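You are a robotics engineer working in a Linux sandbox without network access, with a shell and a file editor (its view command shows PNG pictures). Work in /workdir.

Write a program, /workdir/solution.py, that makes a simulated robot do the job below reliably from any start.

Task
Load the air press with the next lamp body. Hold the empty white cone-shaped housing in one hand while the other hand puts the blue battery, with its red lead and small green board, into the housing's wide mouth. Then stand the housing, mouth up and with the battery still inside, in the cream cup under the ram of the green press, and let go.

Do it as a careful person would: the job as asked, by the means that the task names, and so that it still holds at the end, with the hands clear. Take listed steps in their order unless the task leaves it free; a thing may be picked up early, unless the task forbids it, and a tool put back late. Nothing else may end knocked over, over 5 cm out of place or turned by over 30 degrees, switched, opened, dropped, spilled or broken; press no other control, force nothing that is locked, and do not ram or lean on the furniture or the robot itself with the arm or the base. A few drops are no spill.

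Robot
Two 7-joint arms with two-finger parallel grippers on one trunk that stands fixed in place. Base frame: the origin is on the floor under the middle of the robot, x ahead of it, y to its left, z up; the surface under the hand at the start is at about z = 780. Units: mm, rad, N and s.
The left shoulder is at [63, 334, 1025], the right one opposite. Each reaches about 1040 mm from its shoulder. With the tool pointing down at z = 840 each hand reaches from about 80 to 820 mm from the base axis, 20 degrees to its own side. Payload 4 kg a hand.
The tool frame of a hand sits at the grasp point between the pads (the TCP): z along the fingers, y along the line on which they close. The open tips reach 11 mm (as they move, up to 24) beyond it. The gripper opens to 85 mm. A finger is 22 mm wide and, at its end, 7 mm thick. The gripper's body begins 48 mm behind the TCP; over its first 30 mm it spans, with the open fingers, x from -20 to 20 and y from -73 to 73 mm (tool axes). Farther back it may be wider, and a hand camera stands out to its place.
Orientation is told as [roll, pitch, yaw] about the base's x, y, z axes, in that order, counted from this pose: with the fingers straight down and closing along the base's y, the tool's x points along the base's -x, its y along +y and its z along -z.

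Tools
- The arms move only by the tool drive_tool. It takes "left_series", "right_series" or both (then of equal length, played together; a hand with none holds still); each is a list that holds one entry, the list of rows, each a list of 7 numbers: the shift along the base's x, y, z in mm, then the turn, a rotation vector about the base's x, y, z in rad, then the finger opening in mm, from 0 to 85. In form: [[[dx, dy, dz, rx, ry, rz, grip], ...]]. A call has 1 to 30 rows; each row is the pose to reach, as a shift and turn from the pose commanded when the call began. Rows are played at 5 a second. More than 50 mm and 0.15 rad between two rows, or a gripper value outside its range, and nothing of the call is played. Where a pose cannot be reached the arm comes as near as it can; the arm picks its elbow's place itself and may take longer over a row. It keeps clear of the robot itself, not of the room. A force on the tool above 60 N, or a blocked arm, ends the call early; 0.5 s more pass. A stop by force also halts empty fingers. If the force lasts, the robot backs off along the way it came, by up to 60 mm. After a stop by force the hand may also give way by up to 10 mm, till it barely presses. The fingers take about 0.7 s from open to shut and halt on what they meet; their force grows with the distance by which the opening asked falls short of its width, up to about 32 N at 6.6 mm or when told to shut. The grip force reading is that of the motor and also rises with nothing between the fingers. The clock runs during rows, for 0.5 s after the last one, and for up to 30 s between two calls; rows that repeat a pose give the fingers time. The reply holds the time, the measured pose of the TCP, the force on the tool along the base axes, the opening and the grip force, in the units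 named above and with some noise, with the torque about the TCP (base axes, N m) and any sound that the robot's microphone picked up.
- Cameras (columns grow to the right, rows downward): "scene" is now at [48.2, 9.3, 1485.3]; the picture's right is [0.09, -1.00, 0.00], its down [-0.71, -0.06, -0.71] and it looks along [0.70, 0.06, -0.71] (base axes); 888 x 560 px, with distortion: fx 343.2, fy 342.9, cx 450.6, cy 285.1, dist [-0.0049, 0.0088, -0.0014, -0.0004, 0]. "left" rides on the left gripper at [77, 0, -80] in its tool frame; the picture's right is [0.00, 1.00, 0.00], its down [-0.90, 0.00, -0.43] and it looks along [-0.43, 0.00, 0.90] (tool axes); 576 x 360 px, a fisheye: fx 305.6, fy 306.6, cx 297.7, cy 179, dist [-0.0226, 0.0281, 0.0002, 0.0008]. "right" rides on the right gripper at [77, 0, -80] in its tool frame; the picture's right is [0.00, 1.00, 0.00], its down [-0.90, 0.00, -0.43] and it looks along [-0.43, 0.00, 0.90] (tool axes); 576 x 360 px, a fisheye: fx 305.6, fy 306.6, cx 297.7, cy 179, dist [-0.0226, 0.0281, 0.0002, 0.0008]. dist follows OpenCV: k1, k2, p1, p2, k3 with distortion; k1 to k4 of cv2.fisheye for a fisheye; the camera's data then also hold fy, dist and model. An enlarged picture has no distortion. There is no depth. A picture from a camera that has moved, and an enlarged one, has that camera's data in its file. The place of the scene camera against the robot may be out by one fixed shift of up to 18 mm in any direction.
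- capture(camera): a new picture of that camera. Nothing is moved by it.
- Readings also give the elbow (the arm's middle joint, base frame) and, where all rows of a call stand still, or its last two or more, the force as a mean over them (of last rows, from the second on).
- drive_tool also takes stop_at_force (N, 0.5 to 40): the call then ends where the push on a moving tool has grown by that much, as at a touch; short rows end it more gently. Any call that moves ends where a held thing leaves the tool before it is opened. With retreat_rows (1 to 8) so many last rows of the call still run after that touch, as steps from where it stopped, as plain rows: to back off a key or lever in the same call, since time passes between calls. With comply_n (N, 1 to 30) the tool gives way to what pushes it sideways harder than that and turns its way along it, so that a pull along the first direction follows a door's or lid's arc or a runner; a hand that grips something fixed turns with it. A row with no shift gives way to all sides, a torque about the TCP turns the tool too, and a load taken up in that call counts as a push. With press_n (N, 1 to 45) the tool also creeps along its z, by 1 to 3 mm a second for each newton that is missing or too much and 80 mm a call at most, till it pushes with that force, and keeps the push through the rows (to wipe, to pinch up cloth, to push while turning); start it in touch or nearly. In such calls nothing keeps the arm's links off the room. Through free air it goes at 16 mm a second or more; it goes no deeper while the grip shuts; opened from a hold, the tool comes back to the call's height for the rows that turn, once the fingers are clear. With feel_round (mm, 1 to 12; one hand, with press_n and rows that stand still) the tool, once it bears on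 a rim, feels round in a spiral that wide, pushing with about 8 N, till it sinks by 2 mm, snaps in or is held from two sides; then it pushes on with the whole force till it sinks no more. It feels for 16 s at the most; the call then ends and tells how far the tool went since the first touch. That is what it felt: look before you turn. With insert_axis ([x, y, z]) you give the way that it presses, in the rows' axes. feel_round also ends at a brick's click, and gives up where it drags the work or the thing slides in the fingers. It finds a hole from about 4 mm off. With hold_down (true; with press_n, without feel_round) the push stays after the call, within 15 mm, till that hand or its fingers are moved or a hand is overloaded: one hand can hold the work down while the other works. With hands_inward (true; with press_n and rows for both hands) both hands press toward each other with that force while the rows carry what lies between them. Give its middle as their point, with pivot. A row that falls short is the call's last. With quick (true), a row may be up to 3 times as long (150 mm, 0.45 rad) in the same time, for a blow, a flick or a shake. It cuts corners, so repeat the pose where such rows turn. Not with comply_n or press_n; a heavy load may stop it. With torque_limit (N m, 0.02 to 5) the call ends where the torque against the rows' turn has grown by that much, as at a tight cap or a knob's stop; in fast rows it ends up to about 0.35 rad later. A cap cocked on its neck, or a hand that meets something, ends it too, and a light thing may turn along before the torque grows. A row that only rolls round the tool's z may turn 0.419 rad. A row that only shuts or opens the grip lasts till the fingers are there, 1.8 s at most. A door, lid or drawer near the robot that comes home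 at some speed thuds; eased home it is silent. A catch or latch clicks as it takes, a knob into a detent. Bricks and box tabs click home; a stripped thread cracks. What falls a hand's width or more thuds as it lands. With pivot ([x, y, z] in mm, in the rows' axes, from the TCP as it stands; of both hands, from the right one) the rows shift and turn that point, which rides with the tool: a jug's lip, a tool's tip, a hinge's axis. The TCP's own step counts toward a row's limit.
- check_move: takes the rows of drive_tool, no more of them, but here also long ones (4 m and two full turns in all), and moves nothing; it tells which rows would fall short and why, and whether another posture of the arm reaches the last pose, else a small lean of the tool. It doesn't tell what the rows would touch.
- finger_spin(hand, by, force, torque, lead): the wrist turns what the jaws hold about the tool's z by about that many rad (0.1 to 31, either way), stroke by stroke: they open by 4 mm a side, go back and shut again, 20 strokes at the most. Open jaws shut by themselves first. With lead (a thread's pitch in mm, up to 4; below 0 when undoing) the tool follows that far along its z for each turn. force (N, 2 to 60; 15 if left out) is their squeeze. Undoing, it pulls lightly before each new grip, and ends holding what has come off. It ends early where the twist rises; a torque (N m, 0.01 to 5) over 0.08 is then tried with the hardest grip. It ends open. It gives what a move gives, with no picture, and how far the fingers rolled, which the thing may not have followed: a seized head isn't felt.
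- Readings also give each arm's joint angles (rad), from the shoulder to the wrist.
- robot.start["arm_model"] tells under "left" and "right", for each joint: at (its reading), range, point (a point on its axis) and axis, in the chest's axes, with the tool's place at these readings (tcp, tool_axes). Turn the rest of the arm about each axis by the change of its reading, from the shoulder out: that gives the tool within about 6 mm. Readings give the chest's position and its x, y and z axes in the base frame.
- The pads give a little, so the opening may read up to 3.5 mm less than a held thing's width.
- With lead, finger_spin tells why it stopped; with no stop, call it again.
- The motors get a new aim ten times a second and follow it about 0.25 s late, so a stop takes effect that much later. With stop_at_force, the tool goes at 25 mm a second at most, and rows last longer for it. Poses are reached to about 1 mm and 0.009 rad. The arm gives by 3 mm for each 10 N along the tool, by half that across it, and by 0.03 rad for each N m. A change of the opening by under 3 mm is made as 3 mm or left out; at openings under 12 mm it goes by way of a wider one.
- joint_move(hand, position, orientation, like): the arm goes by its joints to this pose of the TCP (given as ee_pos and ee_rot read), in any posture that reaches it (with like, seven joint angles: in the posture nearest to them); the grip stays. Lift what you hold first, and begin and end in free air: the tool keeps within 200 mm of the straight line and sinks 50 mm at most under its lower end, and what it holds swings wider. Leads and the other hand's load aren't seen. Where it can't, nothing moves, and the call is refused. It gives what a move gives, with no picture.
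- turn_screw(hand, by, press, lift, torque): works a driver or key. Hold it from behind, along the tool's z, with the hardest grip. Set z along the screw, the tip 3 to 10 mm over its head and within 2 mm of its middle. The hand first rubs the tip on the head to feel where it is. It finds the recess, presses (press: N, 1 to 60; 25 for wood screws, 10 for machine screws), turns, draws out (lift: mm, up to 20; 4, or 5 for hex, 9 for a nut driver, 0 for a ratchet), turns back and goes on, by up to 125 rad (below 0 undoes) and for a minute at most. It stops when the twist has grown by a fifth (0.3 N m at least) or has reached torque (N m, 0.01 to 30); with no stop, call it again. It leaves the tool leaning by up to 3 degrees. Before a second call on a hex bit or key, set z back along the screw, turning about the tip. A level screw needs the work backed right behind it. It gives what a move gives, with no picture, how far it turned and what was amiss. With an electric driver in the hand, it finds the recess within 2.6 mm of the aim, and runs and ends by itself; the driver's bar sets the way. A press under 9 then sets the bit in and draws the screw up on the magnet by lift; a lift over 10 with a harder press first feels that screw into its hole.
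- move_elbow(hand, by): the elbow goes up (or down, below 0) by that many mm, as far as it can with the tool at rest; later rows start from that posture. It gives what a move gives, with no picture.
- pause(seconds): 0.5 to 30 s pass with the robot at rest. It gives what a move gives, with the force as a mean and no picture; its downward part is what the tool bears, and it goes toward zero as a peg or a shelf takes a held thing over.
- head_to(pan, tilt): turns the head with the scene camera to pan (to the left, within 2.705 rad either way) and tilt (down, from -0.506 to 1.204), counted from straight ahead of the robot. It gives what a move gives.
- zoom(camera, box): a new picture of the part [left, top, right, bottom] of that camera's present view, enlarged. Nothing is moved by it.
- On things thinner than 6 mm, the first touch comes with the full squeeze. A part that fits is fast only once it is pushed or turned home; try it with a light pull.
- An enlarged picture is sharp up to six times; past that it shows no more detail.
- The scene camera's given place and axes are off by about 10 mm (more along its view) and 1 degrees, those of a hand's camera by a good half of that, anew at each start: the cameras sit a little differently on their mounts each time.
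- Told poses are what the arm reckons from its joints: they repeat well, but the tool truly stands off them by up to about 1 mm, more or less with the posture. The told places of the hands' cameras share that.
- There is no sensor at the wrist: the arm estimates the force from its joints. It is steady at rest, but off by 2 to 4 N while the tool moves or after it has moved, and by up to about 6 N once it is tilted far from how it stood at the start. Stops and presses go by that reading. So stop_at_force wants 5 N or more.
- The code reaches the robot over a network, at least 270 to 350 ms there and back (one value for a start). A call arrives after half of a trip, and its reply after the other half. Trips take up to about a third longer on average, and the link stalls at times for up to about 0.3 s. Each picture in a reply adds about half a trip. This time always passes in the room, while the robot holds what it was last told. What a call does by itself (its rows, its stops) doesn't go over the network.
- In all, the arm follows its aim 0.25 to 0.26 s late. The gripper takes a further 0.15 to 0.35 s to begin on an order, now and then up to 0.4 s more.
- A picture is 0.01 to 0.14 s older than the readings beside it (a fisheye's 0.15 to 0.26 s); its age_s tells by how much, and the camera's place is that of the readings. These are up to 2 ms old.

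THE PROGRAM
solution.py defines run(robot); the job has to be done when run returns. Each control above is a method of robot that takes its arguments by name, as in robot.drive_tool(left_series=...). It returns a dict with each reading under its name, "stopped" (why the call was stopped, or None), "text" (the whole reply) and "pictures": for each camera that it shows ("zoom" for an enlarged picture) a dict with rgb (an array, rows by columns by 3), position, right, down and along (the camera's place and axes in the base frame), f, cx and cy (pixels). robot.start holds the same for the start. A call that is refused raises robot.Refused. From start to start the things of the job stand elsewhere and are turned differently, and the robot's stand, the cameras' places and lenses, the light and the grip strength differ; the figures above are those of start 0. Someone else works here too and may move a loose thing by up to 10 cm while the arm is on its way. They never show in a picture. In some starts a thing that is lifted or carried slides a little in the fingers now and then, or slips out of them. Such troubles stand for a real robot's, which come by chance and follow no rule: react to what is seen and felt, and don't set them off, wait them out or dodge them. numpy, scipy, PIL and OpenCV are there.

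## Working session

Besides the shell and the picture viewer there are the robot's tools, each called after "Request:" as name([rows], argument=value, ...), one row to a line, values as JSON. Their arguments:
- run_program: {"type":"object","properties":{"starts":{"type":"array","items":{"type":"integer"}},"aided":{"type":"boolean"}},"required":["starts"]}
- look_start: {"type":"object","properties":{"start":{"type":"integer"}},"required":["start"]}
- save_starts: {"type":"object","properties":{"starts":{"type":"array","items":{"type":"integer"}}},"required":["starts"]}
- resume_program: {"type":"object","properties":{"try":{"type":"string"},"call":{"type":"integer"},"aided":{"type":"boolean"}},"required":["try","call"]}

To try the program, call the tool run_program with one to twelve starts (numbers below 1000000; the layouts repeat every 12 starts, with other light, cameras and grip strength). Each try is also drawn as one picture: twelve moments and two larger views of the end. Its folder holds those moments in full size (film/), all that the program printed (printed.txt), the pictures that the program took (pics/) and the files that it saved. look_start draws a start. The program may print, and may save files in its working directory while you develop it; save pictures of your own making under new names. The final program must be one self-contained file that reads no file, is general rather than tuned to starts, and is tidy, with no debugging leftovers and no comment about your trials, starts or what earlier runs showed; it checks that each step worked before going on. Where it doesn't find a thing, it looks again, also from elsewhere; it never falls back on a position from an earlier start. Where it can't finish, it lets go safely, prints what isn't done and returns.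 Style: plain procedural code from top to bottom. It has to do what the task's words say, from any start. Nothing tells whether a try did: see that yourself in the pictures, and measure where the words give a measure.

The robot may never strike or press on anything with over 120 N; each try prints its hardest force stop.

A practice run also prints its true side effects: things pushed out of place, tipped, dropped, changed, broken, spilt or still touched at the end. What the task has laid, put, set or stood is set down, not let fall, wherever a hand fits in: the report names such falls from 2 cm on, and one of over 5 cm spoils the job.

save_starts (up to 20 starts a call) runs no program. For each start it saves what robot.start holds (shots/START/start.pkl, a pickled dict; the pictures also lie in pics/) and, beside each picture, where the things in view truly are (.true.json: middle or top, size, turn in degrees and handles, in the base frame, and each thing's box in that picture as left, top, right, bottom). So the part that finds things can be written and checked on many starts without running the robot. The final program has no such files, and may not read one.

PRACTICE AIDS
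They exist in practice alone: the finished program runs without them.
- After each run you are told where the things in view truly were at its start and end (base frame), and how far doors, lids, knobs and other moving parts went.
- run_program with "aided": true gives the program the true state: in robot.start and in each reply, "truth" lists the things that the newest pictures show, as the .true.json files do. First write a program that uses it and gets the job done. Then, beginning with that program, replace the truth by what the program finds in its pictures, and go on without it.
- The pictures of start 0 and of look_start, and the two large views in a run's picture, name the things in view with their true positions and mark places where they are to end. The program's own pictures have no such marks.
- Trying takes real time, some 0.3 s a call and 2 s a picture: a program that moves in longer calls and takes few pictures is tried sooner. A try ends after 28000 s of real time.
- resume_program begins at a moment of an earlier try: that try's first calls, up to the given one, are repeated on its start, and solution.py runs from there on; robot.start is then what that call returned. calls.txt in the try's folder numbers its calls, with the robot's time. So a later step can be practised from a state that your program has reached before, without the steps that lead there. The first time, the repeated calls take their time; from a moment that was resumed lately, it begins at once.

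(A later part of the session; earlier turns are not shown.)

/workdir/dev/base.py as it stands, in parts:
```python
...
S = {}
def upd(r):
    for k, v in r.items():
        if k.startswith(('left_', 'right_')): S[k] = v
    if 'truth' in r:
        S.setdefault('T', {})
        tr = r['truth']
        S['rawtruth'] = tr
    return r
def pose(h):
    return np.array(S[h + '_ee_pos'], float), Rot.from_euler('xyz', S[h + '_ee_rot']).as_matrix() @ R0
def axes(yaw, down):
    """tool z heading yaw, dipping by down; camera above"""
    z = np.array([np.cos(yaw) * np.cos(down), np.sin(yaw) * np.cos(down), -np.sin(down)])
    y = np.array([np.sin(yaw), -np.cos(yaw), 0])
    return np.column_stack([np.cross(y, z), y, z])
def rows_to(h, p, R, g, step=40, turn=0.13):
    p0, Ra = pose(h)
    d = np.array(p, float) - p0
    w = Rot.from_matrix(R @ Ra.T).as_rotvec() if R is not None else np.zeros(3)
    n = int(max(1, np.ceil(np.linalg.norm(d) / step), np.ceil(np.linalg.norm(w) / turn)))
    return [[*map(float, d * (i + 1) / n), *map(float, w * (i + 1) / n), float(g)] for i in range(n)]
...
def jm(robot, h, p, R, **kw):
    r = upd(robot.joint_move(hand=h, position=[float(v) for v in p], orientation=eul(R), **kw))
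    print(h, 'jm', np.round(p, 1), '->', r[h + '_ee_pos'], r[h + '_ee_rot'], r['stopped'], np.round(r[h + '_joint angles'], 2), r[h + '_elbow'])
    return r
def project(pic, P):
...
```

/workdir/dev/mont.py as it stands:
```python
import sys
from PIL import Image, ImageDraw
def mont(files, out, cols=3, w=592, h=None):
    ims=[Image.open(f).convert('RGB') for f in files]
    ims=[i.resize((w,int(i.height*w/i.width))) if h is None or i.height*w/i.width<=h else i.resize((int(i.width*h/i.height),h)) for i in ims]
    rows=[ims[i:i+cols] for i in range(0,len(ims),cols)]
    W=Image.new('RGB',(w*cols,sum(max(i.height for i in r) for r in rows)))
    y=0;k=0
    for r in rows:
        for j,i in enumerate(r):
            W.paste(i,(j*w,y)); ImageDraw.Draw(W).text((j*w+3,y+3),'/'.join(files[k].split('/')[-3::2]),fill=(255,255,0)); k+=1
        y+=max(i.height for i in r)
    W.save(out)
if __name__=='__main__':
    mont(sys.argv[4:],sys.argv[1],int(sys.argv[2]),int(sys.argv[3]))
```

```bash
cd /workdir; grep -v 'driver board' runs/005_start0/printed.txt | cut -c1-190 | head -90; python3 dev/mont.py /tmp/a.png 3 592 $(ls runs/005_start0/pics/*.png | tail -n +5)
```

```text
left go [ 450  300 1100] -> [450.1, 300.1, 1099.9] [-0.002, 0.002, 0.0] F [0.4, 0.9, 0.9] w 85.2 None [] [ 0.04  0.19 -0.04  1.48  0.    1.48  3.06] [139.1, 332.0, 1438.1]
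right jm [ 450 -200 1000] -> [450.1, -200.2, 999.8] [-0.003, 1.07, -2.047] None [ 0.08  0.36  0.61  2.32  1.74 -1.33 -0.54] [213.0, -324.2, 1417.0]
   T fitted housing ([530.0, -50.0, 816.0], -90.0, 0, [780.0, 852.0])
   T battery ([700.0, 150.0, 812.0], -90.0, 0, [780.0, 845.0])
right go [ 501.  -124.6  903. ] -> [501.0, -124.4, 903.7] [0.024, 1.398, -1.916] F [-0.1, -2.0, 0.1] w 85.2 None [] [ 0.01  0.97  0.33  2.21  1.39 -1.66 -0.04] [408.1, -333.0, 1260.8]
right go [ 508.3 -105.9  843. ] -> [508.1, -105.3, 842.2] [0.0, 1.409, -1.941] F [0.4, -1.9, 1.2] w 85.2 None [] [ 0.04  1.15  0.28  2.14  1.3  -1.69  0.05] [445.0, -320.0, 1195.1]
   T fitted housing ([530.0, -50.0, 816.0], -90.0, 0, [780.0, 852.0])
   T battery ([700.0, 150.0, 812.0], -90.0, 0, [780.0, 845.0])
   T fitted housing ([530.0, -50.0, 816.0], -90.0, 0, [780.0, 852.0])
   T battery ([700.0, 150.0, 812.0], -90.0, 0, [780.0, 845.0])
right go [530. -50. 843.] -> [529.9, -50.2, 843.7] [-0.028, 1.394, -1.967] F [0.8, -2.5, -0.2] w 85.2 None [] [ 0.15  1.12  0.22  2.09  1.16 -1.6  -0.03] [435.9, -278.1, 1207.0]
right go [530. -50. 843.] -> [529.8, -50.7, 843.0] [0.019, 1.4, -1.923] F [1.2, -2.5, -0.1] w 85.2 None [] [ 0.15  1.13  0.22  2.09  1.15 -1.61 -0.02] [436.9, -278.8, 1205.0]
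right grip 72 72.4 0.0 [1.1, -2.5, -0.2] None
right grip 58 62.8 17.6 [1.1, -2.6, -0.3] None
   T fitted housing ([531.0, -50.0, 816.0], -90.0, 1, [779.0, 853.0])
   T battery ([700.0, 150.0, 812.0], -90.0, 0, [780.0, 845.0])
right go [530. -50. 873.] -> [530.5, -49.4, 872.4] [-0.005, 1.407, -1.946] F [-0.5, -1.8, -0.3] w 62.8 None [] [ 0.15  1.05  0.22  2.12  1.17 -1.58 -0.06] [422.1, -282.0, 1233.1]
   T fitted housing ([531.0, -48.0, 846.0], -90.0, 1, [809.0, 882.0])
   T battery ([700.0, 150.0, 812.0], -90.0, 0, [780.0, 845.0])
   T fitted housing ([531.0, -48.0, 845.0], -90.0, 1, [809.0, 882.0])
   T battery ([700.0, 150.0, 812.0], -90.0, 0, [780.0, 845.0])
right go [450   0 873] -> [449.7, -0.3, 873.1] [0.026, 1.4, -1.672] F [1.0, -2.1, 0.0] w 62.8 None [] [ 0.24  1.04  0.22  2.14  1.32 -1.59 -0.01] [414.8, -249.9, 1236.0]
   T fitted housing ([450.0, 1.0, 846.0], -76.0, 1, [810.0, 883.0])
   T battery ([700.0, 150.0, 812.0], -90.0, 0, [780.0, 845.0])
left jm [670. 180. 980.] -> [669.8, 180.3, 979.3] [-0.003, -0.246, -1.567] None [ 0.03  0.82 -0.23  0.88 -0.08  1.41 -1.75] [365.8, 325.9, 1314.0]
   T fitted housing ([450.0, 1.0, 846.0], -76.0, 1, [809.0, 883.0])
   T battery ([700.0, 150.0, 812.0], -90.0, 0, [780.0, 845.0])
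left go [700.  163.6 898.3] -> [700.3, 162.8, 899.3] [0.002, -0.255, -1.571] F [0.5, 0.0, 0.9] w 50.4 None [] [ 0.05  0.96 -0.25  0.86 -0.05  1.29 -1.74] [403.0, 319.3, 1268.0]
   T fitted housing ([450.0, 1.0, 846.0], -76.0, 1, [809.0, 883.0])
   T battery ([700.0, 150.0, 812.0], -90.0, 0, [780.0, 845.0])
left go [700. 152. 850.] -> [699.9, 152.2, 849.1] [0.0, -0.255, -1.571] F [-0.6, 0.0, 0.1] w 40.4 None [] [ 0.06  1.   -0.24  0.92 -0.06  1.18 -1.74] [413.9, 313.0, 1250.9]
left go [700. 152. 850.] -> [700.0, 152.5, 850.8] [0.002, -0.244, -1.571] F [-0.1, 0.4, -0.3] w 40.4 None [] [ 0.07  1.   -0.23  0.92 -0.05  1.18 -1.74] [414.0, 311.0, 1251.8]
left grip 26 26.4 0.0 [0.0, 0.3, -0.3] None
left grip 0 18.4 32.1 [0.0, 0.3, -0.1] None
   T fitted housing ([450.0, 1.0, 846.0], -76.0, 1, [809.0, 883.0])
   T battery ([700.0, 150.0, 813.0], -90.0, 0, [780.0, 845.0])
left go [700. 152. 900.] -> [699.2, 151.6, 899.0] [0.002, -0.244, -1.571] F [0.1, 0.2, -1.9] w 18.4 None [] [ 0.08  0.96 -0.22  0.85 -0.06  1.3  -1.76] [402.8, 309.2, 1267.2]
   T fitted housing ([450.0, 1.0, 846.0], -76.0, 1, [809.0, 883.0])
   T battery ([699.0, 149.0, 861.0], -90.0, 0, [828.0, 893.0])
left go [480  80 967] -> [480.5, 80.6, 967.7] [-0.003, -0.253, -1.576] F [-1.8, -0.5, 0.3] w 18.4 None [] [ 0.17  0.45 -0.31  1.6  -0.11  1.01 -1.96] [240.1, 305.0, 1404.2]
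   T fitted housing ([450.0, 1.0, 846.0], -76.0, 1, [809.0, 883.0])
   T battery ([480.0, 78.0, 929.0], -90.0, 0, [897.0, 962.0])
left go [450   0 967] -> [450.2, -0.4, 966.8] [0.004, -0.253, -1.569] F [1.8, -0.7, -0.2] w 18.4 None [] [ 0.37  0.47 -0.3   1.57 -0.08  0.97 -2.16] [237.2, 266.9, 1401.0]
   T fitted housing ([450.0, 1.0, 846.0], -76.0, 1, [809.0, 883.0])
   T battery ([450.0, -3.0, 929.0], -90.0, 0, [896.0, 961.0])
   T fitted housing ([450.0, 1.0, 846.0], -76.0, 1, [809.0, 883.0])
   T battery ([450.0, -3.0, 929.0], -90.0, 1, [896.0, 961.0])
   T fitted housing ([450.0, 1.0, 846.0], -76.0, 1, [809.0, 883.0])
   T battery ([450.0, -3.0, 928.0], -90.0, 1, [896.0, 961.0])
left go [450.2   3.6 966.8] -> [449.9, 4.1, 966.4] [-0.007, -0.246, -1.567] F [-0.1, -0.7, -1.2] w 18.4 None [] [ 0.37  0.47 -0.3   1.57 -0.08  0.98 -2.16] [238.0, 267.0, 1400.9]
left go [450.2   3.6 884.3] -> [450.6, 3.3, 886.6] [0.0, -0.253, -1.571] F [-1.3, 0.3, 1.8] w 18.4 None [] [ 0.36  0.57 -0.3   1.7  -0.06  0.75 -2.14] [274.3, 255.0, 1379.1]
   T fitted housing ([451.0, 1.0, 845.0], -76.0, 1, [808.0, 882.0])
   T battery ([450.0, 1.0, 848.0], -90.0, 0, [816.0, 881.0])
   T fitted housing ([451.0, 1.0, 845.0], -76.0, 1, [809.0, 882.0])
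   T battery ([450.0, 1.0, 848.0], -90.0, 0, [815.0, 881.0])
left grip 24 23.6 0.0 [0.5, -0.5, -0.9] None
   T fitted housing ([450.0, 1.0, 846.0], -76.0, 1, [810.0, 883.0])
   T battery ([450.0, 0.0, 849.0], -89.0, 2, [817.0, 882.0])
left go [450.6   3.  944.8] -> [450.0, 3.8, 945.4] [0.002, -0.253, -1.569] F [-1.2, 1.2, -1.6] w 24.0 None [] [ 0.36  0.49 -0.3   1.61 -0.08  0.91 -2.15] [245.0, 265.0, 1397.0]
   T fitted housing ([450.0, 1.0, 846.0], -76.0, 1, [809.0, 883.0])
   T battery ([452.0, -3.0, 849.0], -89.0, 8, [815.0, 883.0])
left go [ 450  250 1050] -> [450.2, 250.1, 1049.5] [0.002, -0.251, -1.578] F [1.2, 0.3, -0.9] w 24.0 None [] [-0.16  0.22 -0.2   1.64 -0.22  1.29 -1.54] [149.0, 350.0, 1436.0]
   T fitted housing ([450.0, 1.0, 846.0], -76.0, 1, [809.0, 883.0])
   T battery ([452.0, -3.0, 849.0], -88.0, 8, [815.0, 883.0])
   T fitted housing ([450.0, 1.0, 846.0], -76.0, 1, [809.0, 883.0])
   T battery ([452.0, -3.0, 849.0], -88.0, 8, [815.0, 883.0])
right go [500 -80 981] -> [500.0, -80.5, 981.0] [0.0, 1.398, -1.939] F [0.7, -2.7, -0.6] w 62.8 None [] [ 0.12  0.73  0.31  2.26  1.32 -1.55 -0.23] [339.0, -303.1, 1338.1]
   T fitted housing ([501.0, -79.0, 954.0], -90.0, 1, [917.0, 991.0])
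   T battery ([501.0, -84.0, 957.0], -102.0, 8, [923.0, 991.0])
right go [ 682.1 -330.3  981. ] -> [682.1, -329.5, 980.7] [-0.014, 1.401, -2.806] F [-1.3, -1.4, -0.2] w 62.8 None [] [-0.02  0.75  0.39  2.19  0.7  -1.39 -0.36] [349.9, -342.2, 1330.0]
   T fitted housing ([684.0, -329.0, 954.0], -139.0, 1, [917.0, 991.0])
   T battery ([680.0, -332.0, 957.0], -150.0, 9, [923.0, 991.0])
   T fitted housing ([684.0, -329.0, 954.0], -139.0, 1, [918.0, 991.0])
   T battery ([680.0, -332.0, 957.0], -150.0, 9, [923.0, 991.0])
right go [ 774.1 -296.5  980.7] -> [774.4, -296.1, 980.8] [-0.014, 1.401, -2.806] F [-1.2, -2.9, 0.2] w 62.8 None [] [ 0.07  0.82  0.35  1.92  0.6  -1.16 -0.46] [369.1, -314.1, 1310.0]
   T fitted housing ([776.0, -296.0, 954.0], -139.0, 1, [917.0, 991.0])
   T battery ([772.0, -299.0, 957.0], -150.0, 9, [923.0, 991.0])
right go [ 774.1 -296.5  910.7] -> [774.6, -296.5, 933.9] [-0.016, 1.401, -2.808] F [-0.4, -1.7, 0.4] w 62.4 stopped in row 13 (right hand): the force on the tool changed by as much as was a
   T fitted housing ([776.0, -297.0, 908.0], -142.0, 0, [872.0, 944.0])
   T battery ([772.0, -299.0, 911.0], -152.0, 9, [878.0, 945.0])
right grip 85 85.2 0.0 [-0.4, -2.0, 0.8] None
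   T fitted housing ([776.0, -296.0, 907.0], -143.0, 0, [871.0, 943.0])
   T battery ([771.0, -297.0, 909.0], -155.0, 9, [875.0, 943.0])
right go [ 680.7 -330.9  954.3] -> [680.6, -331.6, 955.1] [-0.012, 1.403, -2.805] F [0.0, -2.0, 0.7] w 85.2 None [] [-0.02  0.83  0.4   2.2   0.67 -1.46 -0.33] [372.1, -343.1, 1307.0]
   T fitted housing ([776.0, -296.0, 907.0], -143.0, 0, [871.0, 943.0])
   T battery ([771.0, -297.0, 909.0], -155.0, 9, [875.0, 943.0])
   T fitted housing ([776.0, -296.0, 907.0], -143.0, 0, [871.0, 943.0])
   T battery ([771.0, -297.0, 909.0], -155.0, 9, [875.0, 943.0])
```

View /tmp/a.png

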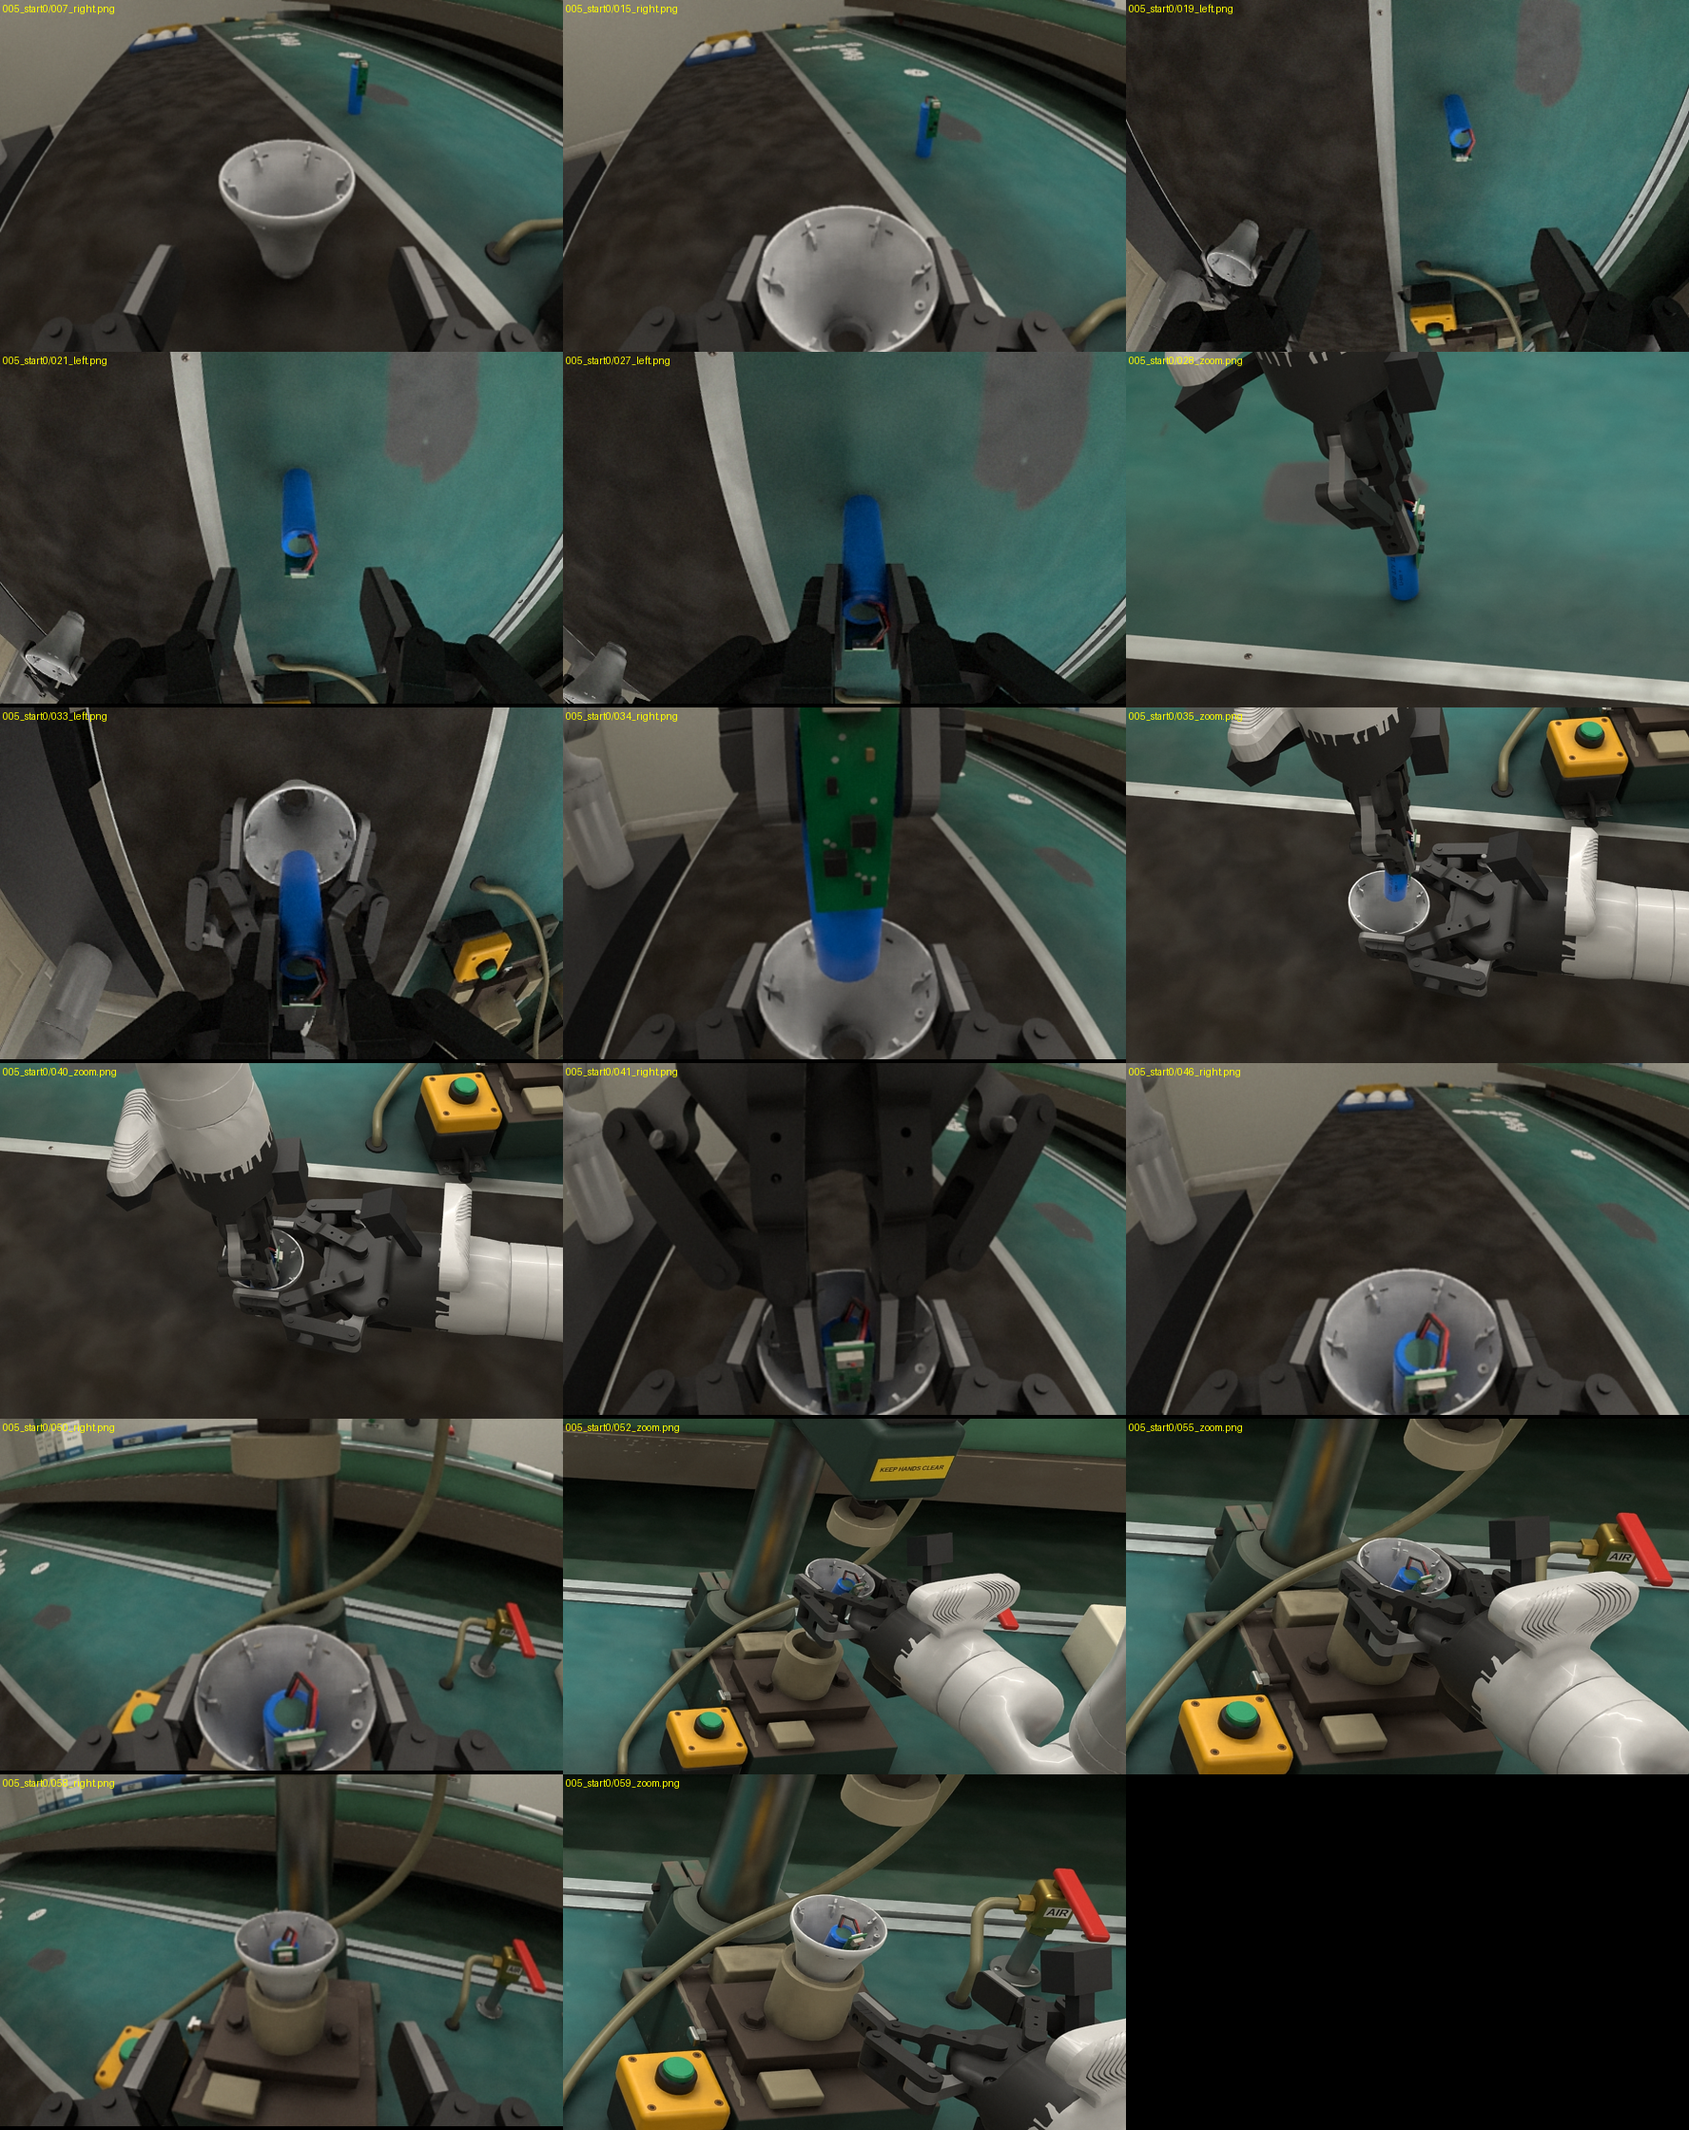

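```bash
cd /workdir; cat > dev/e3.py <<'EOF'
import pickle
LOG = []
class Proxy:
    def __init__(s, r): s.r = r; s.start = r.start; s.Refused = r.Refused; LOG.append(('start', {}, strip(r.start)))
    def __getattr__(s, n):
        def f(**kw):
            x = getattr(s.r, n)(**kw); LOG.append((n, kw, strip(x))); return x
        return f
def strip(x):
    y = dict(x); y['pictures'] = {c: {k: v for k, v in p.items() if k != 'rgb'} for c, p in x.get('pictures', {}).items()}
    return y
TT = {}
def tr(r):
    for t in r.get('truth', []): TT[t['name']] = t
    seen = [t['name'] for t in r.get('truth', [])]
    print('      ', r.get('clock'), *[f"{n[:3]}{'' if n in seen else '?'} {TT[n]['centre']} y{TT[n].get('yaw')} t{TT[n].get('tilt')}" for n in ('fitted housing', 'battery') if n in TT])
    return np.array(TT['fitted housing']['centre']), np.array(TT['battery']['centre']) if 'battery' in TT else None
def mv(robot, h, p, R, g, step=40, **kw):
    r = upd(robot.drive_tool(**{h + '_series': [rows_to(h, p, R, g, step)]}, **kw))
    print(h, np.round(p), '->', r[h + '_ee_pos'], 'w', r[h + '_width'], r[h + '_grasp_force'], r['stopped'] or '', [l for l in r['text'].split('\n') if 'sound' in l or 'hear' in l] or '')
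    return tr(r)
def grip(robot, h, g):
    r = upd(robot.drive_tool(**{h + '_series': [[[0, 0, 0, 0, 0, 0, g]] * 2]}))
    print(h, 'grip', g, r[h + '_width'], r[h + '_grasp_force'], r['stopped'])
    return tr(r)
def zoom_c(robot, cam, pic, P, half):
    u, v = project(pic, P)[0]
    hh, ww = pic['rgb'].shape[:2]
    u = np.clip(u, half, ww - half); v = np.clip(v, half, hh - half)
    return robot.zoom(camera=cam, box=[int(u - half), int(v - half), int(u + half), int(v + half)])
def down(yaw, lean=0.0):
    x = np.array([np.cos(yaw), np.sin(yaw), 0]); z = np.array([0, 0, -1.0])
    x, z = x * np.cos(lean) + z * np.sin(lean), z * np.cos(lean) - x * np.sin(lean)
    return np.column_stack([x, np.cross(z, x), z])
def hd(yaw): return np.array([np.cos(yaw), np.sin(yaw), 0])
def run(robot):
    robot = Proxy(robot)
    try: job(robot)
    finally: pickle.dump(LOG, open('log.pkl', 'wb'))
def job(robot):
    upd(robot.start); tr(robot.start)
    robot.head_to(pan=-0.1, tilt=0.8)
    mv(robot, 'left', [430, 320, 1100], None, 85)
    jm(robot, 'right', [450, -200, 1000], axes(1.1, 0.5), like=[-0.25,1.1,-0.3,2.1,0.9,-1.2,0.4])
    r = robot.capture(camera='scene'); sc = r['pictures']['scene']
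    H, B = tr(r); N = np.array(TT['press nest']['top'])
    dip = 0.17; GH = 63
    mv(robot, 'right', N - 110 * hd(0.35) + [0, 0, 95], axes(0.35, dip), 85)
    r = robot.capture(camera='right')
    mv(robot, 'right', [480, -200, 980], axes(1.0, 0.3), 85)
    r = robot.capture(camera='scene'); H, B = tr(r)
    for k in range(4):
        for yaw in np.arange(0.5, 1.8, 0.05):
            if np.linalg.norm(np.array([H[0], H[1], 900]) - 400 * hd(yaw) - [63, -334, 1025]) > 290 and H[0] - 400 * np.cos(yaw) > 200: break
        a = hd(yaw); R = axes(yaw, dip)
        G = np.array([H[0], H[1], 780 + GH])
        H1, B = mv(robot, 'right', G - 90 * a + [0, 0, 70], R, 85)
        r = robot.capture(camera='right'); H1, B = tr(r)
        if np.linalg.norm(H1 - H) < 5:
            H1, B = mv(robot, 'right', G - 60 * a, R, 85)
            r = robot.capture(camera='right'); H1, B = tr(r)
        if np.linalg.norm(H1 - H) < 5:
            H1, B = mv(robot, 'right', G, R, 85, step=15)
        if np.linalg.norm(H1 - H) < 5: break
        print('MOVED housing'); H = H1
        mv(robot, 'right', pose('right')[0] + [0, 0, 90], None, 85)
    grip(robot, 'right', 57)
    mv(robot, 'right', G + [0, 0, 30], R, 57, step=10)
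    M = np.array([450, 0, 780 + GH + 30]); R = axes(1.45, dip)
    mv(robot, 'right', M, R, 57, step=25)
    r = robot.capture(camera='right'); H, B = tr(r)
    RL = down(np.pi / 2, 0.35)
    jm(robot, 'left', [B[0] - 60, B[1] + 50, 980], RL, like=[0.26, 0.92, -0.08, 1.11, 0.07, 1.11, -1.9])
    r = robot.capture(camera='left'); H, B = tr(r)
    for k in range(4):
        RL = down(np.radians(TT['battery']['yaw']) + np.pi, 0.35)
        GB = np.array([B[0], B[1], 850.0]) + 3 * RL[:, 0] * [1, 1, 0]
        mv(robot, 'left', GB - RL[:, 2] * 50, RL, 85)
        r = robot.capture(camera='left'); H, B1 = tr(r)
        zoom_c(robot, 'left', r['pictures']['left'], B1 + [0, 0, 20], 90)
        if np.linalg.norm(B1 - B) < 5:
            H, B1 = mv(robot, 'left', GB, RL, 45, step=15)
        if np.linalg.norm(B1 - B) < 5: break
        print('MOVED battery'); B = B1
        mv(robot, 'left', pose('left')[0] + [0, 0, 60], None, 85)
    grip(robot, 'left', 0)
    mv(robot, 'left', GB + [0, 0, 50], RL, 0, step=15)
    RL = down(1.45, 0.35)
    mv(robot, 'left', [M[0] + 30, M[1] + 80, 967], RL, 0, step=30)
    mv(robot, 'left', [M[0], M[1], 967], RL, 0, step=30)
    r = robot.capture(camera='right'); H, B = tr(r)
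    r = robot.capture(camera='left'); H, B = tr(r)
    zoom_c(robot, 'scene', sc, M + [0, 0, 50], 60)
    if S['left_width'] < 10 or S['right_width'] < 59: print('LOST'); robot.pause(seconds=2); tr(robot.capture(camera='scene')); return
    p = pose('left')[0] + [H[0] - B[0], H[1] - B[1], 0]
    mv(robot, 'left', p, RL, 0)
    p = p + [0, 0, (H[2] - 36) - (B[2] - 32.5) + 6]
    mv(robot, 'left', p, RL, 0, step=8, stop_at_force=6)
    grip(robot, 'left', 23)
    mv(robot, 'left', pose('left')[0] + [0, 0, 60], RL, 23, step=12)
    mv(robot, 'left', [450, 250, 1050], RL, 23)
    r = robot.capture(camera='right'); H, B = tr(r)
    mv(robot, 'right', [500, -80, 918 + GH], axes(1.2, dip), 57, step=25)
    R = axes(0.35, dip); a = hd(0.35)
    P = np.array([N[0], N[1], 918 + GH])
    mv(robot, 'right', P - 110 * a, R, 57, step=25)
    r = robot.capture(camera='right'); H, B = tr(r)
    if S['right_width'] < 59: print('LOST'); robot.pause(seconds=2); tr(robot.capture(camera='scene')); return
    p = pose('right')[0] + [N[0] - H[0], N[1] - H[1], 0]
    mv(robot, 'right', p, R, 57, step=20)
    r = robot.capture(camera='right'); H, B = tr(r)
    mv(robot, 'right', p + [0, 0, -60], R, 57, step=5, stop_at_force=6)
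    grip(robot, 'right', 85)
    mv(robot, 'right', pose('right')[0] - 100 * a + [0, 0, 20], R, 85, step=20)
    r = robot.capture(camera='right'); H, B = tr(r)
EOF
cat dev/base.py dev/e3.py > solution.py
```

```text
(no output)
```

Request:
run_program(starts=[1,2,3,4,5,6,7,8,9,10,11,12], aided=true)

```text
start 1: the program ran to its end; ended at 89 s after 45 calls; force stops 0; side effects: none; picture: runs/006_start1/film.png
truly, at the start (base frame, mm): fitted housing middle [480.0, -50.0, 816.0], turned -90.0 degrees; battery middle [650.0, 150.0, 812.0], turned -90.0 degrees; press nest top [726.0, -296.0, 871.0], turned -78.0 degrees; press ram middle [726.0, -296.0, 1079.0], slid to 0.0 (shut 0.0, open 105.0); green press button middle [646.0, -191.0, 857.0], slid to -0.0 (shut 0.0, open 5.0); thin nylon block middle [655.0, -278.0, 840.0], turned -78.0 degrees; air hose middle [783.0, -266.0, 913.0]
truly, at the end (base frame, mm): fitted housing middle [726.0, -296.0, 907.0], turned -137.0 degrees; battery middle [722.0, -298.0, 909.0], turned -162.0 degrees; press nest top [726.0, -296.0, 871.0], turned -78.0 degrees; battery lead middle [706.0, -305.0, 946.0], turned to -0.0 degrees (shut 0.0, open 110.0); driver board middle [707.0, -302.0, 928.0], turned to -0.0 degrees (shut 0.0, open 170.0); battery lead middle [716.0, -306.0, 949.0], turned to 0.8 degrees (shut 0.0, open 110.0); battery lead middle [724.0, -303.0, 949.0], turned to -0.6 degrees (shut 0.0, open 110.0); battery lead middle [725.0, -299.0, 946.0], turned to 0.7 degrees (shut 0.0, open 110.0); thin nylon block middle [655.0, -278.0, 840.0], turned -78.0 degrees; press ram middle [726.0, -296.0, 1079.0], slid to 0.0 (shut 0.0, open 105.0); air hose middle [783.0,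 -266.0, 913.0]; green press button middle [646.0, -191.0, 857.0], slid to -0.0 (shut 0.0, open 5.0); thick nylon block middle [783.0, -266.0, 848.0], turned -78.0 degrees; red air valve lever middle [855.0, -530.0, 885.0], turned to 0.0 degrees (shut 0.0, open 90.0)
truly, parts that move: press ram slides from 0 (shut) to 105 (open) mm: 0 at the start, 0 to 0 on the way, 0 at the end; green press button slides from 0 (shut) to 5 (open) mm: -0 at the start, -0 to -0 on the way, -0 at the end; driver board turns from 0 (shut) to 170 (open) degrees: 0 at the start, -0.1 to 0.1 on the way, -0 at the end; red air valve lever turns from 0 (shut) to 90 (open) degrees: 0 at the start, 0 to 0 on the way, 0 at the end; battery lead turns from 0 (shut) to 110 (open) degrees: -0 at the start, -0.1 to -0 on the way, -0.1 at the end; battery lead turns from 0 (shut) to 110 (open) degrees: 0.2 at the start, 0.2 to 0.2 on the way, 0.2 at the end; battery lead turns from 0 (shut) to 110 (open) degrees: 0.3 at the start, 0.3 to 0.3 on the way, 0.3 at the end; battery lead turns from 0 (shut) to 110 (open) degrees: 0 at the start, 0 to 0 on the way, 0 at the end
] y-90.0 t0
left [480  80 967] -> [480.2, 80.8, 967.4] w 18.5 30.8  
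       57.9 fit [450.0, 0.0, 845.0] y-73.0 t1 bat [480.0, 77.0, 930.0] y-97.0 t0
left [450   0 967] -> [450.6, -0.0, 966.4] w 18.5 30.7  
       59.3 fit [450.0, 0.0, 845.0] y-73.0 t0 bat [450.0, -3.0, 929.0] y-97.0 t0
       None fit [450.0, 0.0, 845.0] y-73.0 t0 bat [450.0, -4.0, 929.0] y-97.0 t0
       None fit [450.0, 0.0, 845.0] y-73.0 t0 bat [450.0, -3.0, 929.0] y-97.0 t0
left [451.   3. 966.] -> [450.1, 2.4, 966.1] w 18.5 30.2  
       62.0 fit [450.0, 0.0, 845.0] y-73.0 t0 bat [450.0, -1.0, 929.0] y-97.0 t0
left [451.   3. 885.] -> [451.0, 3.3, 885.5] w 18.5 30.8  
       66.2 fit [450.0, 0.0, 845.0] y-73.0 t0 bat [450.0, 0.0, 849.0] y-97.0 t0
left grip 23 22.4 0.1 None
       67.7 fit [451.0, 0.0, 845.0] y-73.0 t0 bat [451.0, -2.0, 848.0] y-97.0 t3
left [451.   3. 946.] -> [450.4, 3.5, 946.4] w 22.9 0.1  
       69.5 fit [450.0, 0.0, 845.0] y-73.0 t0 bat [451.0, -3.0, 848.0] y-97.0 t5
left [ 450  250 1050] -> [449.9, 250.2, 1049.7] w 22.9 0.1  
       71.9 fit [450.0, 0.0, 845.0] y-73.0 t0 bat [451.0, -4.0, 848.0] y-97.0 t8
       None fit [450.0, 0.0, 845.0] y-73.0 t0 bat [451.0, -5.0, 848.0] y-97.0 t8
right [500 -80 981] -> [499.9, -79.8, 981.5] w 63.1 17.7  
       74.5 fit [500.0, -80.0, 954.0] y-87.0 t1 bat [500.0, -84.0, 957.0] y-111.0 t8
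right [ 623. -334.  981.] -> [623.2, -334.2, 980.4] w 63.1 18.0  
       77.8 fit [624.0, -334.0, 953.0] y-136.0 t0 bat [620.0, -337.0, 956.0] y-160.0 t9
       None fit [624.0, -333.0, 953.0] y-136.0 t0 bat [620.0, -336.0, 956.0] y-160.0 t9
right [ 725. -297.  980.] -> [725.1, -296.8, 980.6] w 63.1 17.9  
       80.4 fit [726.0, -297.0, 953.0] y-136.0 t0 bat [722.0, -299.0, 956.0] y-161.0 t9
       None fit [726.0, -297.0, 954.0] y-136.0 t0 bat [722.0, -299.0, 957.0] y-161.0 t9
right [ 725. -297.  920.] -> [725.5, -297.0, 934.7] w 63.1 18.0 stopped in row 13 (right hand): the force on the tool changed by as much as was asked; the commanded pose now lies on the row's line, as far along as the tool got 
       84.4 fit [726.0, -297.0, 907.0] y-136.0 t0 bat [722.0, -299.0, 910.0] y-161.0 t9
right grip 85 85.1 0.0 None
       86.1 fit [726.0, -296.0, 907.0] y-137.0 t0 bat [722.0, -298.0, 909.0] y-162.0 t9
right [ 632. -331.  955.] -> [631.4, -331.5, 954.4] w 85.1 0.1  
       88.2 fit [726.0, -296.0, 907.0] y-137.0 t0 bat [722.0, -298.0, 909.0] y-162.0 t9
       None fit [726.0, -296.0, 907.0] y-137.0 t0 bat [722.0, -298.0, 909.0] y-162.0 t9

start 2: the program ran to its end; ended at 90 s after 45 calls; force stops 0; side effects: none; picture: runs/006_start2/film.png
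truly, at the start (base frame, mm): fitted housing middle [580.0, -100.0, 816.0], turned -90.0 degrees; battery middle [750.0, 100.0, 812.0], turned -90.0 degrees; press nest top [826.0, -346.0, 871.0], turned -78.0 degrees; driver board middle [750.0, 88.0, 834.0], turned to 0.0 degrees (shut 0.0, open 170.0)
truly, at the end (base frame, mm): fitted housing middle [826.0, -346.0, 907.0], turned -114.0 degrees; battery middle [822.0, -348.0, 909.0], turned -160.0 degrees; press nest top [826.0, -346.0, 871.0], turned -78.0 degrees; battery lead middle [807.0, -357.0, 945.0], turned to -0.4 degrees (shut 0.0, open 110.0); driver board middle [808.0, -354.0, 928.0], turned to -0.9 degrees (shut 0.0, open 170.0); battery lead middle [816.0, -358.0, 948.0], turned to 0.8 degrees (shut 0.0, open 110.0); battery lead middle [825.0, -354.0, 949.0], turned to -0.6 degrees (shut 0.0, open 110.0); battery lead middle [825.0, -350.0, 945.0], turned to 0.7 degrees (shut 0.0, open 110.0); thin nylon block middle [755.0, -328.0, 840.0], turned -78.0 degrees; press ram middle [826.0, -346.0, 1079.0], slid to 0.0 (shut 0.0, open 105.0); air hose middle [883.0, -316.0, 913.0]; green press button middle [746.0, -241.0, 857.0], slid to -0.0 (shut 0.0, open 5.0); thick nylon block middle [883.0, -316.0, 848.0], turned -78.0 degrees; red air valve lever middle [955.0, -580.0, 885.0], turned to 0.0 degrees (shut 0.0, open 90.0)
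truly, parts that move: driver board turns from 0 (shut) to 170 (open) degrees: 0 at the start, -0.9 to 0.2 on the way, -0.9 at the end; green press button slides from 0 (shut) to 5 (open) mm: -0 at the start, -0 to -0 on the way, -0 at the end; press ram slides from 0 (shut) to 105 (open) mm: 0 at the start, 0 to 0 on the way, 0 at the end; red air valve lever turns from 0 (shut) to 90 (open) degrees: 0 at the start, 0 to 0 on the way, 0 at the end; battery lead turns from 0 (shut) to 110 (open) degrees: 0.3 at the start, 0.3 to 0.3 on the way, 0.3 at the end; battery lead turns from 0 (shut) to 110 (open) degrees: -0 at the start, -0 to -0 on the way, -0 at the end; battery lead turns from 0 (shut) to 110 (open) degrees: 0.2 at the start, 0.2 to 0.2 on the way, 0.2 at the end; battery lead turns from 0 (shut) to 110 (open) degrees: 0 at the start, 0 to 0 on the way, 0 at the end
50.2, -0.1, 965.8] w 18.4 39.6  
       59.7 fit [451.0, 0.0, 846.0] y-51.0 t1 bat [450.0, -3.0, 929.0] y-97.0 t1
       None fit [451.0, 0.0, 846.0] y-51.0 t1 bat [450.0, -3.0, 929.0] y-97.0 t1
       None fit [451.0, 0.0, 846.0] y-51.0 t1 bat [450.0, -3.0, 929.0] y-97.0 t1
left [451.   3. 966.] -> [451.2, 2.8, 966.6] w 18.4 40.3  
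       62.4 fit [451.0, 0.0, 846.0] y-51.0 t1 bat [451.0, -1.0, 930.0] y-97.0 t1
left [451.   3. 885.] -> [451.6, 2.4, 888.2] w 18.4 39.5 stopped in row 11 (left hand): the force on the tool changed by as much as was asked; the commanded pose now lies on the row's line, as far along as the tool got 
       66.9 fit [451.0, 0.0, 846.0] y-51.0 t1 bat [451.0, 0.0, 851.0] y-97.0 t0
left grip 23 22.7 0.1 None
       68.5 fit [451.0, 0.0, 845.0] y-51.0 t1 bat [449.0, -4.0, 848.0] y-104.0 t9
left [452.   3. 948.] -> [451.3, 3.4, 948.8] w 22.7 0.1  
       70.4 fit [451.0, 0.0, 845.0] y-51.0 t1 bat [449.0, -4.0, 848.0] y-104.0 t10
left [ 450  250 1050] -> [449.6, 250.4, 1049.5] w 22.7 0.1  
       72.8 fit [451.0, 0.0, 845.0] y-51.0 t1 bat [449.0, -4.0, 848.0] y-104.0 t10
       None fit [451.0, 0.0, 845.0] y-51.0 t1 bat [450.0, -4.0, 848.0] y-104.0 t10
right [500 -80 981] -> [499.8, -79.9, 981.2] w 61.6 14.9  
       75.4 fit [500.0, -79.0, 954.0] y-66.0 t1 bat [498.0, -84.0, 957.0] y-118.0 t10
right [ 723. -384.  981.] -> [723.2, -384.5, 980.8] w 61.6 15.4  
       79.5 fit [723.0, -384.0, 954.0] y-114.0 t1 bat [719.0, -385.0, 956.0] y-166.0 t10
       None fit [723.0, -384.0, 954.0] y-114.0 t1 bat [719.0, -385.0, 957.0] y-166.0 t10
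right [ 826. -346.  981.] -> [825.5, -345.5, 980.6] w 61.6 14.9  
       82.1 fit [826.0, -345.0, 953.0] y-115.0 t1 bat [821.0, -347.0, 956.0] y-166.0 t10
       None fit [826.0, -345.0, 953.0] y-115.0 t1 bat [821.0, -347.0, 956.0] y-166.0 t10
right [ 826. -346.  921.] -> [826.3, -347.0, 942.1] w 61.6 15.1 stopped in row 10 (right hand): the force on the tool changed by as much as was asked; the commanded pose now lies on the row's line, as far along as the tool got 
       85.6 fit [826.0, -347.0, 915.0] y-115.0 t0 bat [822.0, -348.0, 918.0] y-166.0 t10
right grip 85 85.3 0.1 None
       87.4 fit [826.0, -346.0, 907.0] y-114.0 t0 bat [822.0, -348.0, 909.0] y-160.0 t9
right [ 733. -381.  963.] -> [731.9, -380.3, 963.1] w 85.3 0.1  
       89.5 fit [826.0, -346.0, 907.0] y-114.0 t0 bat [822.0, -348.0, 909.0] y-160.0 t9
       None fit [826.0, -346.0, 907.0] y-114.0 t0 bat [822.0, -348.0, 909.0] y-160.0 t9

start 3: the program ran to its end; ended at 88 s after 45 calls; force stops 0; side effects: none; picture: runs/006_start3/film.png
truly, at the start (base frame, mm): fitted housing middle [480.0, -50.0, 816.0], turned -90.0 degrees; battery middle [650.0, 150.0, 812.0], turned -90.0 degrees; press nest top [726.0, -296.0, 871.0], turned -78.0 degrees; press ram middle [726.0, -296.0, 1079.0], slid to 0.0 (shut 0.0, open 105.0); driver board middle [650.0, 138.0, 834.0], turned to 0.0 degrees (shut 0.0, open 170.0); green press button middle [646.0, -191.0, 857.0], slid to -0.0 (shut 0.0, open 5.0); thin nylon block middle [655.0, -278.0, 840.0], turned -78.0 degrees; air hose middle [783.0, -266.0, 913.0]
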